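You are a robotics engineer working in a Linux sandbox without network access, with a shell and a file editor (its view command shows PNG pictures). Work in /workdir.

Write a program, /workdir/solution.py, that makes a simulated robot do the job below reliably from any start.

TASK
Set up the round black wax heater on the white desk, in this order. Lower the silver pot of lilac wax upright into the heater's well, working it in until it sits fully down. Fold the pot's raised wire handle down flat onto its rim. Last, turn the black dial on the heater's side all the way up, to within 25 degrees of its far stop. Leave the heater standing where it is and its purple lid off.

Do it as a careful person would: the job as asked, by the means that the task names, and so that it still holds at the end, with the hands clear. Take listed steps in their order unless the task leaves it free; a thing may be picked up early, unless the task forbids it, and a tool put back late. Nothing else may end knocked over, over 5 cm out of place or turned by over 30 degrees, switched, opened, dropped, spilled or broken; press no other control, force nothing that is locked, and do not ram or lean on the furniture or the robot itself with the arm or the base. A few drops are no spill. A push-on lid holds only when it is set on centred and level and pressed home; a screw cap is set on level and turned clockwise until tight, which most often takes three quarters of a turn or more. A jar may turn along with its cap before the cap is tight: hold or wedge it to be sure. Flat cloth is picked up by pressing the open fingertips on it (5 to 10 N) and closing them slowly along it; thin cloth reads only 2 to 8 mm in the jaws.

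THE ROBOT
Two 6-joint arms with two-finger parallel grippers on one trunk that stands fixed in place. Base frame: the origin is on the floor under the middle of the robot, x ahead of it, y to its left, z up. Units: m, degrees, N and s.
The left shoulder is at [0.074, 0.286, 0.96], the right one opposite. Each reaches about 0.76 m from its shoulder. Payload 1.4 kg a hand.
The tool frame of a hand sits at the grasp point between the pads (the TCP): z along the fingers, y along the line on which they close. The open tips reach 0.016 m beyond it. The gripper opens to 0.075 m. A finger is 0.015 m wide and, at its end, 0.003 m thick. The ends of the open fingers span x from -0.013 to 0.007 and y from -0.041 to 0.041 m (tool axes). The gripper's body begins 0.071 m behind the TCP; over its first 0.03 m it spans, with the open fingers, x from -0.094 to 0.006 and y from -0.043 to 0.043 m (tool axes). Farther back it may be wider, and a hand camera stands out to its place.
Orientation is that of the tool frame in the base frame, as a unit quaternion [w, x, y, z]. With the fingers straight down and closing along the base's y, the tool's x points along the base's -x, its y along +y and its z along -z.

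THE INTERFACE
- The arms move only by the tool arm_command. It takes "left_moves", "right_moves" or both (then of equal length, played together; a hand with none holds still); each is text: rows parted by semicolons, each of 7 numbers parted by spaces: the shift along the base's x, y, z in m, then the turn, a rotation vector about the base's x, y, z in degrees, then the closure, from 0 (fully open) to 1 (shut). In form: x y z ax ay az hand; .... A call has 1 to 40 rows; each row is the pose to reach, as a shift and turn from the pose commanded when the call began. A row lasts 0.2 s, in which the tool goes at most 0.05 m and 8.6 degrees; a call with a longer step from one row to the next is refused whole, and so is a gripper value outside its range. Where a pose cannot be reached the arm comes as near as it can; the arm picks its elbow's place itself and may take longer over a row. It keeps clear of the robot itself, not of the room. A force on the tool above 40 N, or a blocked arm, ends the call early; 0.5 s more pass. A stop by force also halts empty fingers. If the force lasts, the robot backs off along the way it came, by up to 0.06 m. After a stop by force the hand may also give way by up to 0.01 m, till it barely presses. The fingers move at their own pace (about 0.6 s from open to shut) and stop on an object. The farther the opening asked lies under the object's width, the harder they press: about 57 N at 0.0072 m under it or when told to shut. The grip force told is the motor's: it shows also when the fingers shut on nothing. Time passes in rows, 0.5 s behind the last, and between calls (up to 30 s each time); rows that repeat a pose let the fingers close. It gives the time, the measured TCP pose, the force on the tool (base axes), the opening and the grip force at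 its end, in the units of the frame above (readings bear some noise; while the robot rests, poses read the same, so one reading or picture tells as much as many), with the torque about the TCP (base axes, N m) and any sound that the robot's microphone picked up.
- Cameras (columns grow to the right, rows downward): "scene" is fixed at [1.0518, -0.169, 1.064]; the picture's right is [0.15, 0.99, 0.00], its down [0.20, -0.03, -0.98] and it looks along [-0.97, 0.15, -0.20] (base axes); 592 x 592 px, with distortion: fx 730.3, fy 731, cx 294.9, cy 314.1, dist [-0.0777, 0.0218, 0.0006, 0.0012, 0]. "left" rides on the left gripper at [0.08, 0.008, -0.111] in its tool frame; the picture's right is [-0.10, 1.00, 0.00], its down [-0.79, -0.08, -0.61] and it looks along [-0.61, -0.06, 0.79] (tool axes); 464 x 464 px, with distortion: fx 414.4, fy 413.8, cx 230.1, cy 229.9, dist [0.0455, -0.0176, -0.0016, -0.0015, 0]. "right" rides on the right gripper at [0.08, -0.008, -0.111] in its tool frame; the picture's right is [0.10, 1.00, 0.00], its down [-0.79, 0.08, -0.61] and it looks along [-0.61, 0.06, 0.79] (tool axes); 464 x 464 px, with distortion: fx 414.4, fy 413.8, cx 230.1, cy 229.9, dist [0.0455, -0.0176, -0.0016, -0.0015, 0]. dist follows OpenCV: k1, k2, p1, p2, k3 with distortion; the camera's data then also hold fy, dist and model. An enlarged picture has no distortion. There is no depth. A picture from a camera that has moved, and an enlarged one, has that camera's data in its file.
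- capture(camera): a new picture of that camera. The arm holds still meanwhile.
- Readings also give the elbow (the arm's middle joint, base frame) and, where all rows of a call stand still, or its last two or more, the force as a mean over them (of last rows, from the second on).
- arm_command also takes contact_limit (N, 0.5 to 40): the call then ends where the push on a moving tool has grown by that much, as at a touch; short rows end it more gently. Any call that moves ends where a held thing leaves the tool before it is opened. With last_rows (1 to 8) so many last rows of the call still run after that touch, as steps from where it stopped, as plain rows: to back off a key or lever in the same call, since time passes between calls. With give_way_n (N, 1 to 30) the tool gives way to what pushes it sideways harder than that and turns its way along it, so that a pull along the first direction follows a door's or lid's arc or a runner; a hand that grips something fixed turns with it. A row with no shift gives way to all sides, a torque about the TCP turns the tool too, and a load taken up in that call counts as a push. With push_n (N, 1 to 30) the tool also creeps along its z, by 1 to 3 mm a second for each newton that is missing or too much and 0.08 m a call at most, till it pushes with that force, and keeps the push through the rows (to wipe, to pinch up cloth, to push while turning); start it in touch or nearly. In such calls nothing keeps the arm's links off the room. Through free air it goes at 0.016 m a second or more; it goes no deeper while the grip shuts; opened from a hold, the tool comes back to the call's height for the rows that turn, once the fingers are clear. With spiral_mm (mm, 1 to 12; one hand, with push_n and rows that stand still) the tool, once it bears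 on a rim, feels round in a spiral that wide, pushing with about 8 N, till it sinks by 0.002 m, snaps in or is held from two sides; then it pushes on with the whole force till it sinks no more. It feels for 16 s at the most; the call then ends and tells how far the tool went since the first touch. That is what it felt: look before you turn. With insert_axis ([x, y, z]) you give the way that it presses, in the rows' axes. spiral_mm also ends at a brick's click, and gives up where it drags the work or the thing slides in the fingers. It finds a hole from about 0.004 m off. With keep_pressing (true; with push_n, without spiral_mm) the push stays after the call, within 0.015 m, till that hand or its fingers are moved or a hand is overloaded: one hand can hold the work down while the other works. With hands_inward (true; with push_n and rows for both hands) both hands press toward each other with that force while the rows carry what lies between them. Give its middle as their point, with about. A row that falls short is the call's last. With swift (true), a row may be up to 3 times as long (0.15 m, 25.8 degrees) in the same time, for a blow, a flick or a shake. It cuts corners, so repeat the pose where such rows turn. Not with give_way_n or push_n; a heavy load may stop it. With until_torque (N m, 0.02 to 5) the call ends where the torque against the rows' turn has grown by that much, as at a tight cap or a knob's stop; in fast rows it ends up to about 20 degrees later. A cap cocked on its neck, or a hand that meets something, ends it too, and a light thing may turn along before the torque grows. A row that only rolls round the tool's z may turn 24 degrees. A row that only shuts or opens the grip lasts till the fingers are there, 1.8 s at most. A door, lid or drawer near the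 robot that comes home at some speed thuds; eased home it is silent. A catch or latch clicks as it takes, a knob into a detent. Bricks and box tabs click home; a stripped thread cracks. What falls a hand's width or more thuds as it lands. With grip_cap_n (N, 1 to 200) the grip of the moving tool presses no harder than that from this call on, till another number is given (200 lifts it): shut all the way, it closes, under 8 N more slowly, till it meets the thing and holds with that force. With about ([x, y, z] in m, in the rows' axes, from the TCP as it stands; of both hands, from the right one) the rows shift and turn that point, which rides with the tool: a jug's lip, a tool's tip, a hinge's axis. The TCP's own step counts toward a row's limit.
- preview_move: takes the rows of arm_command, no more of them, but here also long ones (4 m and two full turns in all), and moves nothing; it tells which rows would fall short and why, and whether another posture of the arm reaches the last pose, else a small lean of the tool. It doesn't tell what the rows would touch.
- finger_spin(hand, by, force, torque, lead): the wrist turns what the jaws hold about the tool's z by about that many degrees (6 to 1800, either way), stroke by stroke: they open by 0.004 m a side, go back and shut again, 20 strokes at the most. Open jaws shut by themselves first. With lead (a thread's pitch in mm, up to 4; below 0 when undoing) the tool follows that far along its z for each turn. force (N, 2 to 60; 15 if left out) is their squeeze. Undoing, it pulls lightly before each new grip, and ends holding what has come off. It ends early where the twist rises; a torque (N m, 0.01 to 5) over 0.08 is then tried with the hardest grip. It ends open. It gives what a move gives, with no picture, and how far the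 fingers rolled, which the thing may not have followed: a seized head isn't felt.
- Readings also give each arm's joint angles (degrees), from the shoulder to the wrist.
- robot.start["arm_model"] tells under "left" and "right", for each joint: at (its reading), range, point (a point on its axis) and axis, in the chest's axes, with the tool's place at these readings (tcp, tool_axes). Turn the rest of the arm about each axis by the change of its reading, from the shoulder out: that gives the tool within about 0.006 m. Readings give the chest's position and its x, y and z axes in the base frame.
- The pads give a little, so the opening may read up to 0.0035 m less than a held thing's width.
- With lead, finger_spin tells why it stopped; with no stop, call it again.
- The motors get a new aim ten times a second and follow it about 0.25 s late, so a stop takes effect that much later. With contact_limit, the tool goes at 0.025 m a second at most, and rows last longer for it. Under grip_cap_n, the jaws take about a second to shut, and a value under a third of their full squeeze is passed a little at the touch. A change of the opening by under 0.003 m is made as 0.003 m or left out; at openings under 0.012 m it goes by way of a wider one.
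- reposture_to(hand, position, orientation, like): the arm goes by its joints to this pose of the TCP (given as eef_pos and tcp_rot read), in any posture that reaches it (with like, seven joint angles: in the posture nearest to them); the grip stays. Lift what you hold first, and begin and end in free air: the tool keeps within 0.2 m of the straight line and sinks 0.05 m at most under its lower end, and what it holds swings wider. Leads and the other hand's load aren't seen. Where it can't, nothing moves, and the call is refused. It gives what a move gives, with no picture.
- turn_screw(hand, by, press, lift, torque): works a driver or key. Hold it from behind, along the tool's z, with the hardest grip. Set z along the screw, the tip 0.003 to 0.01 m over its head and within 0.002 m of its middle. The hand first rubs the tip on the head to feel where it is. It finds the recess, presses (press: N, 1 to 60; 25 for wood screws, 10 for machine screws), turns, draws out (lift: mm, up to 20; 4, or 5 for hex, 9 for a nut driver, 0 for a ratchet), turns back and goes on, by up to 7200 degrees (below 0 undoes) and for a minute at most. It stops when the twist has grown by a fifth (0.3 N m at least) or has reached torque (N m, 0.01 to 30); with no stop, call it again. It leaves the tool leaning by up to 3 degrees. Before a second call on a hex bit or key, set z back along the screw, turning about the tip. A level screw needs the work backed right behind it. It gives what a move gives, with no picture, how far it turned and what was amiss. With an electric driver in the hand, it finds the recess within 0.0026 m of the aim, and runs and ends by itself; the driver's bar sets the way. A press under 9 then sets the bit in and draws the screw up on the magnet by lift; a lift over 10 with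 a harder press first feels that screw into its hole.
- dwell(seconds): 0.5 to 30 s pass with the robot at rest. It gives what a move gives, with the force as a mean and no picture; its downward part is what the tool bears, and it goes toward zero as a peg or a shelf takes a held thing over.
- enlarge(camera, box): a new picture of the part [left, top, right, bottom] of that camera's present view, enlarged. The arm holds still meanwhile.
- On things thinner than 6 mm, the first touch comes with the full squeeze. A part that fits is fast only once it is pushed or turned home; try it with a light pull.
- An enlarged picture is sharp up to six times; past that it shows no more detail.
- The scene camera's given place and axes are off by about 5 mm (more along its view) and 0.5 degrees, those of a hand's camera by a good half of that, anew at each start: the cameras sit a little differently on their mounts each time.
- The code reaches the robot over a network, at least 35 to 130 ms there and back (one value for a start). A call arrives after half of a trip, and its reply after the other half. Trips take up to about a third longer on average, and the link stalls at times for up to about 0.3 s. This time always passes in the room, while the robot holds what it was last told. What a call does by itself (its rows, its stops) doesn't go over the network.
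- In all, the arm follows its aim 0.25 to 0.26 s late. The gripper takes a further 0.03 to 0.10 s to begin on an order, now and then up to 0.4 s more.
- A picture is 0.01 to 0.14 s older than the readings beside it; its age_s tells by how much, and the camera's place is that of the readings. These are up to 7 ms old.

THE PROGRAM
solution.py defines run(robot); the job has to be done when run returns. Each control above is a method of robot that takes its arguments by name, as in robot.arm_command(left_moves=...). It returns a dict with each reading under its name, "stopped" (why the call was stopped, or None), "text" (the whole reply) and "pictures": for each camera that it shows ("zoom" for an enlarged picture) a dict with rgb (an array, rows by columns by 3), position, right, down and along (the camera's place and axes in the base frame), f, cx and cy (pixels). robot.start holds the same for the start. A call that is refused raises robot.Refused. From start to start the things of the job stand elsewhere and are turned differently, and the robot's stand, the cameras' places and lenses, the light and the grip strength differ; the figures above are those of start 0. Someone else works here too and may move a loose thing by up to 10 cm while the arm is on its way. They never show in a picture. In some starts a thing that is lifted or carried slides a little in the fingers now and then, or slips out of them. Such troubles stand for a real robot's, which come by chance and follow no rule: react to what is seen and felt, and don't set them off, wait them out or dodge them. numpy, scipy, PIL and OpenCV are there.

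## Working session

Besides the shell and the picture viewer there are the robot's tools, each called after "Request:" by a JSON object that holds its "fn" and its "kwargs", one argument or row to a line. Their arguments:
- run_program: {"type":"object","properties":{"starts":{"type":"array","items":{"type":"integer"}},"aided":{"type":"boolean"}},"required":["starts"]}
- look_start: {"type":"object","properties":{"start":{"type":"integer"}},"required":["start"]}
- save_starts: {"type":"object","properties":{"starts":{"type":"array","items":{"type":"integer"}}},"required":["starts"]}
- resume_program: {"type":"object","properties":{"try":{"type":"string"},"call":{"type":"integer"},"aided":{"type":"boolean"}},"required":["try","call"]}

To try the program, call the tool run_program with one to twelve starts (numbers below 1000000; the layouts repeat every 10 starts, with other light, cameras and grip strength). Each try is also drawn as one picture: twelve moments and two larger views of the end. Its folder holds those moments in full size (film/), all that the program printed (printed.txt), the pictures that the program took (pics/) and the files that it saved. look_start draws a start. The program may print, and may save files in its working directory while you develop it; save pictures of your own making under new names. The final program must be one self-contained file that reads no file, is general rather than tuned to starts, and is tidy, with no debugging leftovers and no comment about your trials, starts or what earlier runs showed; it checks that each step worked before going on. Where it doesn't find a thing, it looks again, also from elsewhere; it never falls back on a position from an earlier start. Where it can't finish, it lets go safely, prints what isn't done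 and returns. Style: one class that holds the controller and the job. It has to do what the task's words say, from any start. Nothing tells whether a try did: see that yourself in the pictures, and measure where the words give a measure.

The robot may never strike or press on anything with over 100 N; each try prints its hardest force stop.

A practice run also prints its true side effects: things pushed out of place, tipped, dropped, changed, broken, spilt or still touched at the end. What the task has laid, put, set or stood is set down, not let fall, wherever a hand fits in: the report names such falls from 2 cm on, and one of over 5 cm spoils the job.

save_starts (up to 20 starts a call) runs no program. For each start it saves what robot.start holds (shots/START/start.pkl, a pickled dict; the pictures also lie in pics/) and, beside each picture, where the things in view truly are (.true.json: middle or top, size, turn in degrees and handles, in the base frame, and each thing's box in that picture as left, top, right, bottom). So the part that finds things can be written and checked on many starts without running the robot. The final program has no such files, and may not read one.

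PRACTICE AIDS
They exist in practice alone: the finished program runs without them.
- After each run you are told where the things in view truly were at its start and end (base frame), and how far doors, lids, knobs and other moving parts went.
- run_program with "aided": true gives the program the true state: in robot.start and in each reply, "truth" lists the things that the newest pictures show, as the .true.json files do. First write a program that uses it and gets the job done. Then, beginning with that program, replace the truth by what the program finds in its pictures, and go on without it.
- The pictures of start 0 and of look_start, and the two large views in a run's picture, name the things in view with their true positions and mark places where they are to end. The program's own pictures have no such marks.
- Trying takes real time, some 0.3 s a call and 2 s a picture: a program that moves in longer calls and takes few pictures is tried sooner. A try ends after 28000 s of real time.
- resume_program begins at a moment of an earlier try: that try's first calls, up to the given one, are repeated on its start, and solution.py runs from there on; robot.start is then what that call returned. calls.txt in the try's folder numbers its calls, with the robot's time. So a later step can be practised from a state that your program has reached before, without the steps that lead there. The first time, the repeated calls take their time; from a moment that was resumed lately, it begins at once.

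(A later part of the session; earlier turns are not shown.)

Request:
{"fn": "run_program", "kwargs": {
  "starts": [21,26,30,31,32,33],
  "aided": true
}}

```text
start 21: the program ran to its end; ended at 228 s after 152 calls; force stops 0; side effects: none; picture: runs/014_start21/film.png
truly, at the start (base frame, m): wax pot middle [0.558, -0.177, 0.773], turned -171.0 degrees; wax heater well top [0.417, 0.001, 0.764], turned -45.0 degrees; pot handle middle [0.558, -0.177, 0.846], turned to 90.0 degrees (shut 0.0, open 100.0); heater dial middle [0.455, -0.085, 0.786], turned to 0.0 degrees (shut 0.0, open 240.0); wax heater middle [0.417, 0.001, 0.783], turned -45.0 degrees; wax heater lid middle [0.255, 0.212, 0.76], turned -45.0 degrees; wax heater cord middle [0.487, 0.052, 0.747]; wax heater plug middle [0.533, 0.113, 0.76], turned -27.0 degrees; round mouse mat middle [0.564, 0.178, 0.741], turned -45.0 degrees; mouse middle [0.554, 0.235, 0.761], turned -37.0 degrees; scooter handlebar middle [0.45, -0.642, 0.791], turned to 0.1 degrees (shut 0.0, open -66.0); mouse cord middle [0.541, 0.279, 0.752]; silver striped mouse middle [0.614, 0.185, 0.761], turned -31.0 degrees
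truly, at the end (base frame, m): wax pot middle [0.414, 0.001, 0.797], turned -141.0 degrees; wax heater well top [0.415, 0.0, 0.764], turned -46.0 degrees; pot handle middle [0.437, -0.028, 0.835], turned to 2.2 degrees (shut 0.0, open 100.0); heater dial middle [0.451, -0.087, 0.786], turned to 240.0 degrees (shut 0.0, open 240.0); wax heater lid middle [0.255, 0.212, 0.76], turned -45.0 degrees; mouse cord middle [0.541, 0.279, 0.752]; wax heater middle [0.415, 0.0, 0.783], turned -46.0 degrees; mouse middle [0.554, 0.235, 0.761], turned -37.0 degrees; round mouse mat middle [0.564, 0.178, 0.741], turned -45.0 degrees; wax heater plug middle [0.534, 0.113, 0.76], turned -27.0 degrees; scooter handlebar middle [0.45, -0.642, 0.791], turned to 0.1 degrees (shut 0.0, open -66.0); silver striped mouse middle [0.614, 0.185, 0.761], turned -31.0 degrees
truly, parts that move: pot handle turns from 0 (shut) to 100 (open) degrees: 90 at the start, 2.2 to 100 on the way, 2.2 at the end; heater dial turns from 0 (shut) to 240 (open) degrees: 0 at the start, 0 to 240 on the way, 240 at the end; scooter handlebar turns from 0 (shut) to -66 (open) degrees: 0.1 at the start, 0.1 to 0.1 on the way, 0.1 at the end; fn key slides from 0 (shut) to 3 (open) mm: -0 at the start, -0 to -0 on the way, -0 at the end; alt key slides from 0 (shut) to 3 (open) mm: -0 at the start, -0 to -0 on the way, -0 at the end; z key slides from 0 (shut) to 3 (open) mm: -0 at the start, -0 to -0 on the way, -0 at the end; x key slides from 0 (shut) to 3 (open) mm: -0 at the start, -0 to -0 on the way, -0 at the end; space key slides from 0 (shut) to 3 (open) mm: -0 at the start, -0 to -0 on the way, -0 at the end
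Done: the pot is seated, its handle is flat and the dial is turned up.

start 26: the program ran to its end; ended at 238 s after 164 calls; force stops 0; side effects: none; picture: runs/014_start26/film.png
truly, at the start (base frame, m): wax pot middle [0.682, -0.041, 0.773], turned 158.0 degrees; wax heater well top [0.417, 0.072, 0.764], turned -45.0 degrees; pot handle middle [0.682, -0.041, 0.846], turned to 90.0 degrees (shut 0.0, open 100.0); heater dial middle [0.455, -0.014, 0.786], turned to 0.0 degrees (shut 0.0, open 240.0); wax heater middle [0.417, 0.072, 0.783], turned -45.0 degrees; wax heater lid middle [0.254, 0.283, 0.76], turned -45.0 degrees; wax heater cord middle [0.487, 0.123, 0.747]; wax heater plug middle [0.533, 0.184, 0.76], turned -27.0 degrees; round mouse mat middle [0.564, 0.249, 0.741], turned -45.0 degrees; mouse middle [0.554, 0.306, 0.761], turned -37.0 degrees; mouse cord middle [0.541, 0.35, 0.752]; silver striped mouse middle [0.614, 0.256, 0.761], turned -31.0 degrees
truly, at the end (base frame, m): wax pot middle [0.415, 0.073, 0.797], turned 143.0 degrees; wax heater well top [0.414, 0.07, 0.764], turned -47.0 degrees; pot handle middle [0.393, 0.044, 0.833], turned to -0.0 degrees (shut 0.0, open 100.0); heater dial middle [0.45, -0.017, 0.786], turned to 240.0 degrees (shut 0.0, open 240.0); wax heater lid middle [0.254, 0.283, 0.76], turned -45.0 degrees; mouse cord middle [0.541, 0.35, 0.752]; mouse middle [0.554, 0.306, 0.761], turned -37.0 degrees; lacquer tin lid middle [0.561, 0.605, 0.888], turned -51.0 degrees; lacquer tin middle [0.561, 0.605, 0.854], turned -51.0 degrees; fixing kit box middle [0.36, 0.668, 0.762], turned -47.0 degrees; scooter handlebar middle [0.45, -0.571, 0.791], turned to 0.1 degrees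 (shut 0.0, open -66.0); wax heater plug middle [0.534, 0.183, 0.76], turned -26.0 degrees; round mouse mat middle [0.564, 0.249, 0.741], turned -45.0 degrees; wax heater middle [0.414, 0.07, 0.783], turned -47.0 degrees; wax heater cord middle [0.488, 0.122, 0.747]; narrow paint brush middle [0.631, 0.398, 0.773], turned -48.0 degrees
truly, parts that move: pot handle turns from 0 (shut) to 100 (open) degrees: 90 at the start, -0 to 100 on the way, -0 at the end; heater dial turns from 0 (shut) to 240 (open) degrees: 0 at the start, 0 to 240 on the way, 240 at the end; ctrl key slides from 0 (shut) to 3 (open) mm: -0 at the start, -0 to -0 on the way, -0 at the end; fn key slides from 0 (shut) to 3 (open) mm: -0 at the start, -0 to -0 on the way, -0 at the end; shift key slides from 0 (shut) to 3 (open) mm: -0 at the start, -0 to -0 on the way, -0 at the end; alt key slides from 0 (shut) to 3 (open) mm: -0 at the start, -0 to -0 on the way, -0 at the end; caps key slides from 0 (shut) to 3 (open) mm: -0 at the start, -0 to -0 on the way, -0 at the end; z key slides from 0 (shut) to 3 (open) mm: -0 at the start, -0 to -0 on the way, -0 at the end
Done: the pot is seated, its handle is flat and the dial is turned up.

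start 30: the program ran to its end; ended at 215 s after 143 calls; force stops 0; side effects: none; picture: runs/014_start30/film.png
truly, at the start (base frame, m): wax pot middle [0.493, -0.115, 0.773], turned 145.0 degrees; wax heater well top [0.382, 0.037, 0.764], turned -45.0 degrees; pot handle middle [0.493, -0.115, 0.846], turned to 90.0 degrees (shut 0.0, open 100.0); heater dial middle [0.42, -0.05, 0.786], turned to 0.0 degrees (shut 0.0, open 240.0); wax heater middle [0.382, 0.037, 0.783], turned -45.0 degrees; wax heater lid middle [0.219, 0.247, 0.76], turned -45.0 degrees; wax heater cord middle [0.452, 0.087, 0.747]; wax heater plug middle [0.498, 0.148, 0.76], turned -27.0 degrees; round mouse mat middle [0.529, 0.214, 0.741], turned -45.0 degrees; mouse middle [0.519, 0.27, 0.761], turned -37.0 degrees; mouse cord middle [0.506, 0.314, 0.752]
truly, at the end (base frame, m): wax pot middle [0.378, 0.037, 0.797], turned -134.0 degrees; wax heater well top [0.378, 0.034, 0.764], turned -48.0 degrees; pot handle middle [0.404, 0.012, 0.834], turned to 1.4 degrees (shut 0.0, open 100.0); heater dial middle [0.412, -0.054, 0.786], turned to 238.9 degrees (shut 0.0, open 240.0); wax heater lid middle [0.219, 0.247, 0.76], turned -45.0 degrees; mouse cord middle [0.506, 0.314, 0.752]; mouse middle [0.519, 0.27, 0.761], turned -37.0 degrees; wax heater middle [0.378, 0.034, 0.783], turned -48.0 degrees; round mouse mat middle [0.529, 0.214, 0.741], turned -45.0 degrees; wax heater plug middle [0.499, 0.148, 0.76], turned -27.0 degrees; scooter handlebar middle [0.414, -0.607, 0.791], turned to 0.1 degrees (shut 0.0, open -66.0); wax heater cord middle [0.453, 0.087, 0.747]
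truly, parts that move: pot handle turns from 0 (shut) to 100 (open) degrees: 90 at the start, 1.4 to 100 on the way, 1.4 at the end; heater dial turns from 0 (shut) to 240 (open) degrees: 0 at the start, 0 to 238.9 on the way, 238.9 at the end; space key slides from 0 (shut) to 3 (open) mm: -0 at the start, -0 to -0 on the way, -0 at the end; b key slides from 0 (shut) to 3 (open) mm: -0 at the start, -0 to -0 on the way, -0 at the end; n key slides from 0 (shut) to 3 (open) mm: -0 at the start, -0 to -0 on the way, -0 at the end; m key slides from 0 (shut) to 3 (open) mm: -0 at the start, -0 to -0 on the way, -0 at the end; carton flap turns from 0 (shut) to 170 (open) degrees: 26.9 at the start, 26.9 to 26.9 on the way, 26.9 at the end; ctrl key slides from 0 (shut) to 3 (open) mm: -0 at the start, -0 to -0 on the way, -0 at the end
Done: the pot is seated, its handle is flat and the dial is turned up.

start 31: the program ran to its end; ended at 240 s after 167 calls; force stops 0; side effects: none; picture: runs/014_start31/film.png
truly, at the start (base frame, m): wax pot middle [0.558, -0.177, 0.773], turned -171.0 degrees; wax heater well top [0.417, 0.001, 0.764], turned -45.0 degrees; pot handle middle [0.558, -0.177, 0.846], turned to 90.0 degrees (shut 0.0, open 100.0); heater dial middle [0.455, -0.085, 0.786], turned to 0.0 degrees (shut 0.0, open 240.0); wax heater middle [0.417, 0.001, 0.783], turned -45.0 degrees; wax heater lid middle [0.255, 0.212, 0.76], turned -45.0 degrees; wax heater cord middle [0.487, 0.052, 0.747]; wax heater plug middle [0.533, 0.113, 0.76], turned -27.0 degrees; round mouse mat middle [0.564, 0.178, 0.741], turned -45.0 degrees; mouse middle [0.554, 0.235, 0.761], turned -37.0 degrees; mouse cord middle [0.541, 0.279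, 0.752]; silver striped mouse middle [0.614, 0.185, 0.761], turned -31.0 degrees
truly, at the end (base frame, m): wax pot middle [0.418, 0.002, 0.797], turned -142.0 degrees; wax heater well top [0.415, 0.0, 0.764], turned -47.0 degrees; pot handle middle [0.441, -0.027, 0.833], turned to 0.3 degrees (shut 0.0, open 100.0); heater dial middle [0.451, -0.087, 0.786], turned to 239.5 degrees (shut 0.0, open 240.0); wax heater lid middle [0.255, 0.212, 0.76], turned -45.0 degrees; mouse cord middle [0.541, 0.279, 0.752]; wax heater middle [0.415, 0.0, 0.783], turned -47.0 degrees; mouse middle [0.554, 0.235, 0.761], turned -37.0 degrees; round mouse mat middle [0.564, 0.178, 0.741], turned -45.0 degrees; wax heater plug middle [0.534, 0.113, 0.76], turned -27.0 degrees; scooter handlebar middle [0.45, -0.642, 0.791], turned to 0.1 degrees (shut 0.0, open -66.0); silver striped mouse middle [0.614, 0.185, 0.761], turned -31.0 degrees
truly, parts that move: pot handle turns from 0 (shut) to 100 (open) degrees: 90 at the start, 0.3 to 100 on the way, 0.3 at the end; heater dial turns from 0 (shut) to 240 (open) degrees: 0 at the start, 0 to 239.6 on the way, 239.5 at the end; ctrl key slides from 0 (shut) to 3 (open) mm: -0 at the start, -0 to -0 on the way, -0 at the end; fn key slides from 0 (shut) to 3 (open) mm: -0 at the start, -0 to -0 on the way, -0 at the end; alt key slides from 0 (shut) to 3 (open) mm: -0 at the start, -0 to -0 on the way, -0 at the end; shift key slides from 0 (shut) to 3 (open) mm: -0 at the start, -0 to -0 on the way, -0 at the end; z key slides from 0 (shut) to 3 (open) mm: -0 at the start, -0 to -0 on the way, -0 at the end; carton flap turns from 0 (shut) to 170 (open) degrees: 26.9 at the start, 26.9 to 26.9 on the way, 26.9 at the end
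Done: the pot is seated, its handle is flat and the dial is turned up.

start 32: the program ran to its end; ended at 234 s after 167 calls; force stops 0; side effects: none; picture: runs/014_start32/film.png
truly, at the start (base frame, m): wax pot middle [0.639, -0.113, 0.773], turned -143.0 degrees; wax heater well top [0.417, 0.072, 0.764], turned -45.0 degrees; pot handle middle [0.639, -0.113, 0.846], turned to 90.0 degrees (shut 0.0, open 100.0); heater dial middle [0.455, -0.014, 0.786], turned to 0.0 degrees (shut 0.0, open 240.0); wax heater middle [0.417, 0.072, 0.783], turned -45.0 degrees; wax heater lid middle [0.254, 0.283, 0.76], turned -45.0 degrees; wax heater cord middle [0.487, 0.123, 0.747]; wax heater plug middle [0.533, 0.184, 0.76], turned -27.0 degrees; round mouse mat middle [0.564, 0.249, 0.741], turned -45.0 degrees; mouse middle [0.554, 0.306, 0.761], turned -37.0 degrees; mouse cord middle [0.541, 0.35, 0.752]; silver striped mouse middle [0.614, 0.256, 0.761], turned -31.0 degrees; screw middle [0.348, 0.482, 0.742], turned -25.0 degrees
truly, at the end (base frame, m): wax pot middle [0.415, 0.074, 0.797], turned -138.0 degrees; wax heater well top [0.414, 0.071, 0.764], turned -46.0 degrees; pot handle middle [0.44, 0.047, 0.835], turned to 3.4 degrees (shut 0.0, open 100.0); heater dial middle [0.45, -0.016, 0.786], turned to 239.9 degrees (shut 0.0, open 240.0); wax heater lid middle [0.254, 0.283, 0.76], turned -45.0 degrees; screw middle [0.348, 0.482, 0.742], turned -25.0 degrees; mouse cord middle [0.541, 0.35, 0.752]; mouse middle [0.554, 0.306, 0.761], turned -37.0 degrees; scooter handlebar middle [0.45, -0.571, 0.791], turned to 0.1 degrees (shut 0.0, open -66.0); wax heater plug middle [0.534, 0.184, 0.76], turned -27.0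 degrees; round mouse mat middle [0.564, 0.249, 0.741], turned -45.0 degrees; wax heater middle [0.414, 0.071, 0.783], turned -46.0 degrees; wax heater cord middle [0.488, 0.123, 0.747]; silver striped mouse middle [0.614, 0.256, 0.761], turned -31.0 degrees
truly, parts that move: pot handle turns from 0 (shut) to 100 (open) degrees: 90 at the start, 3.4 to 100 on the way, 3.4 at the end; heater dial turns from 0 (shut) to 240 (open) degrees: 0 at the start, 0 to 239.9 on the way, 239.9 at the end; fn key slides from 0 (shut) to 3 (open) mm: -0 at the start, -0 to -0 on the way, -0 at the end; ctrl key slides from 0 (shut) to 3 (open) mm: -0 at the start, -0 to -0 on the way, -0 at the end; alt key slides from 0 (shut) to 3 (open) mm: -0 at the start, -0 to -0 on the way, -0 at the end; space key slides from 0 (shut) to 3 (open) mm: -0 at the start, -0 to -0 on the way, -0 at the end; z key slides from 0 (shut) to 3 (open) mm: -0 at the start, -0 to -0 on the way, -0 at the end; shift key slides from 0 (shut) to 3 (open) mm: -0 at the start, -0 to -0 on the way, -0 at the end
Done: the pot is seated, its handle is flat and the dial is turned up.

start 33: the program ran to its end; ended at 221 s after 156 calls; force stops 0; side effects: none; picture: runs/014_start33/film.png
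truly, at the start (base frame, m): wax pot middle [0.566, -0.146, 0.773], turned 49.0 degrees; wax heater well top [0.382, 0.037, 0.764], turned -45.0 degrees; pot handle middle [0.566, -0.146, 0.846], turned to 90.0 degrees (shut 0.0, open 100.0); heater dial middle [0.42, -0.049, 0.786], turned to 0.0 degrees (shut 0.0, open 240.0); wax heater middle [0.382, 0.037, 0.783], turned -45.0 degrees; wax heater cord middle [0.452, 0.087, 0.747]; wax heater lid middle [0.219, 0.248, 0.76], turned -45.0 degrees; wax heater plug middle [0.498, 0.148, 0.76], turned -27.0 degrees; round mouse mat middle [0.529, 0.214, 0.741], turned -45.0 degrees; mouse middle [0.519, 0.27, 0.761], turned -37.0 degrees; silver striped mouse middle [0.578, 0.221, 0.761], turned -31.0 degrees; mouse cord middle [0.506, 0.314, 0.752]; screw middle [0.276, 0.419, 0.742], turned -55.0 degrees; scooter handlebar middle [0.414, -0.607, 0.791], turned to 0.1 degrees (shut 0.0, open -66.0); laptop power brick middle [0.7, 0.166, 0.754], turned -53.0 degrees
truly, at the end (base frame, m): wax pot middle [0.38, 0.037, 0.797], turned 42.0 degrees; wax heater well top [0.378, 0.035, 0.764], turned -48.0 degrees; pot handle middle [0.356, 0.064, 0.834], turned to 1.8 degrees (shut 0.0, open 100.0); heater dial middle [0.412, -0.053, 0.786], turned to 240.0 degrees (shut 0.0, open 240.0); screw middle [0.276, 0.419, 0.742], turned -55.0 degrees; wax heater lid middle [0.219, 0.248, 0.76], turned -45.0 degrees; mouse cord middle [0.506, 0.314, 0.752]; mouse middle [0.519, 0.27, 0.761], turned -37.0 degrees; round mouse mat middle [0.529, 0.214, 0.741], turned -45.0 degrees; wax heater plug middle [0.499, 0.148, 0.76], turned -27.0 degrees; wax heater middle [0.378, 0.035, 0.783], turned -48.0 degrees; silver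 striped mouse middle [0.578, 0.221, 0.761], turned -31.0 degrees; scooter handlebar middle [0.414, -0.607, 0.791], turned to 0.1 degrees (shut 0.0, open -66.0); wax heater cord middle [0.453, 0.087, 0.747]
truly, parts that move: pot handle turns from 0 (shut) to 100 (open) degrees: 90 at the start, 1.8 to 90 on the way, 1.8 at the end; heater dial turns from 0 (shut) to 240 (open) degrees: 0 at the start, 0 to 240 on the way, 240 at the end; scooter handlebar turns from 0 (shut) to -66 (open) degrees: 0.1 at the start, 0.1 to 0.1 on the way, 0.1 at the end; ctrl key slides from 0 (shut) to 3 (open) mm: -0 at the start, -0 to -0 on the way, -0 at the end; fn key slides from 0 (shut) to 3 (open) mm: -0 at the start, -0 to -0 on the way, -0 at the end; alt key slides from 0 (shut) to 3 (open) mm: -0 at the start, -0 to -0 on the way, -0 at the end; shift key slides from 0 (shut) to 3 (open) mm: -0 at the start, -0 to -0 on the way, -0 at the end; z key slides from 0 (shut) to 3 (open) mm: -0 at the start, -0 to -0 on the way, -0 at the end
Done: the pot is seated, its handle is flat and the dial is turned up.
```

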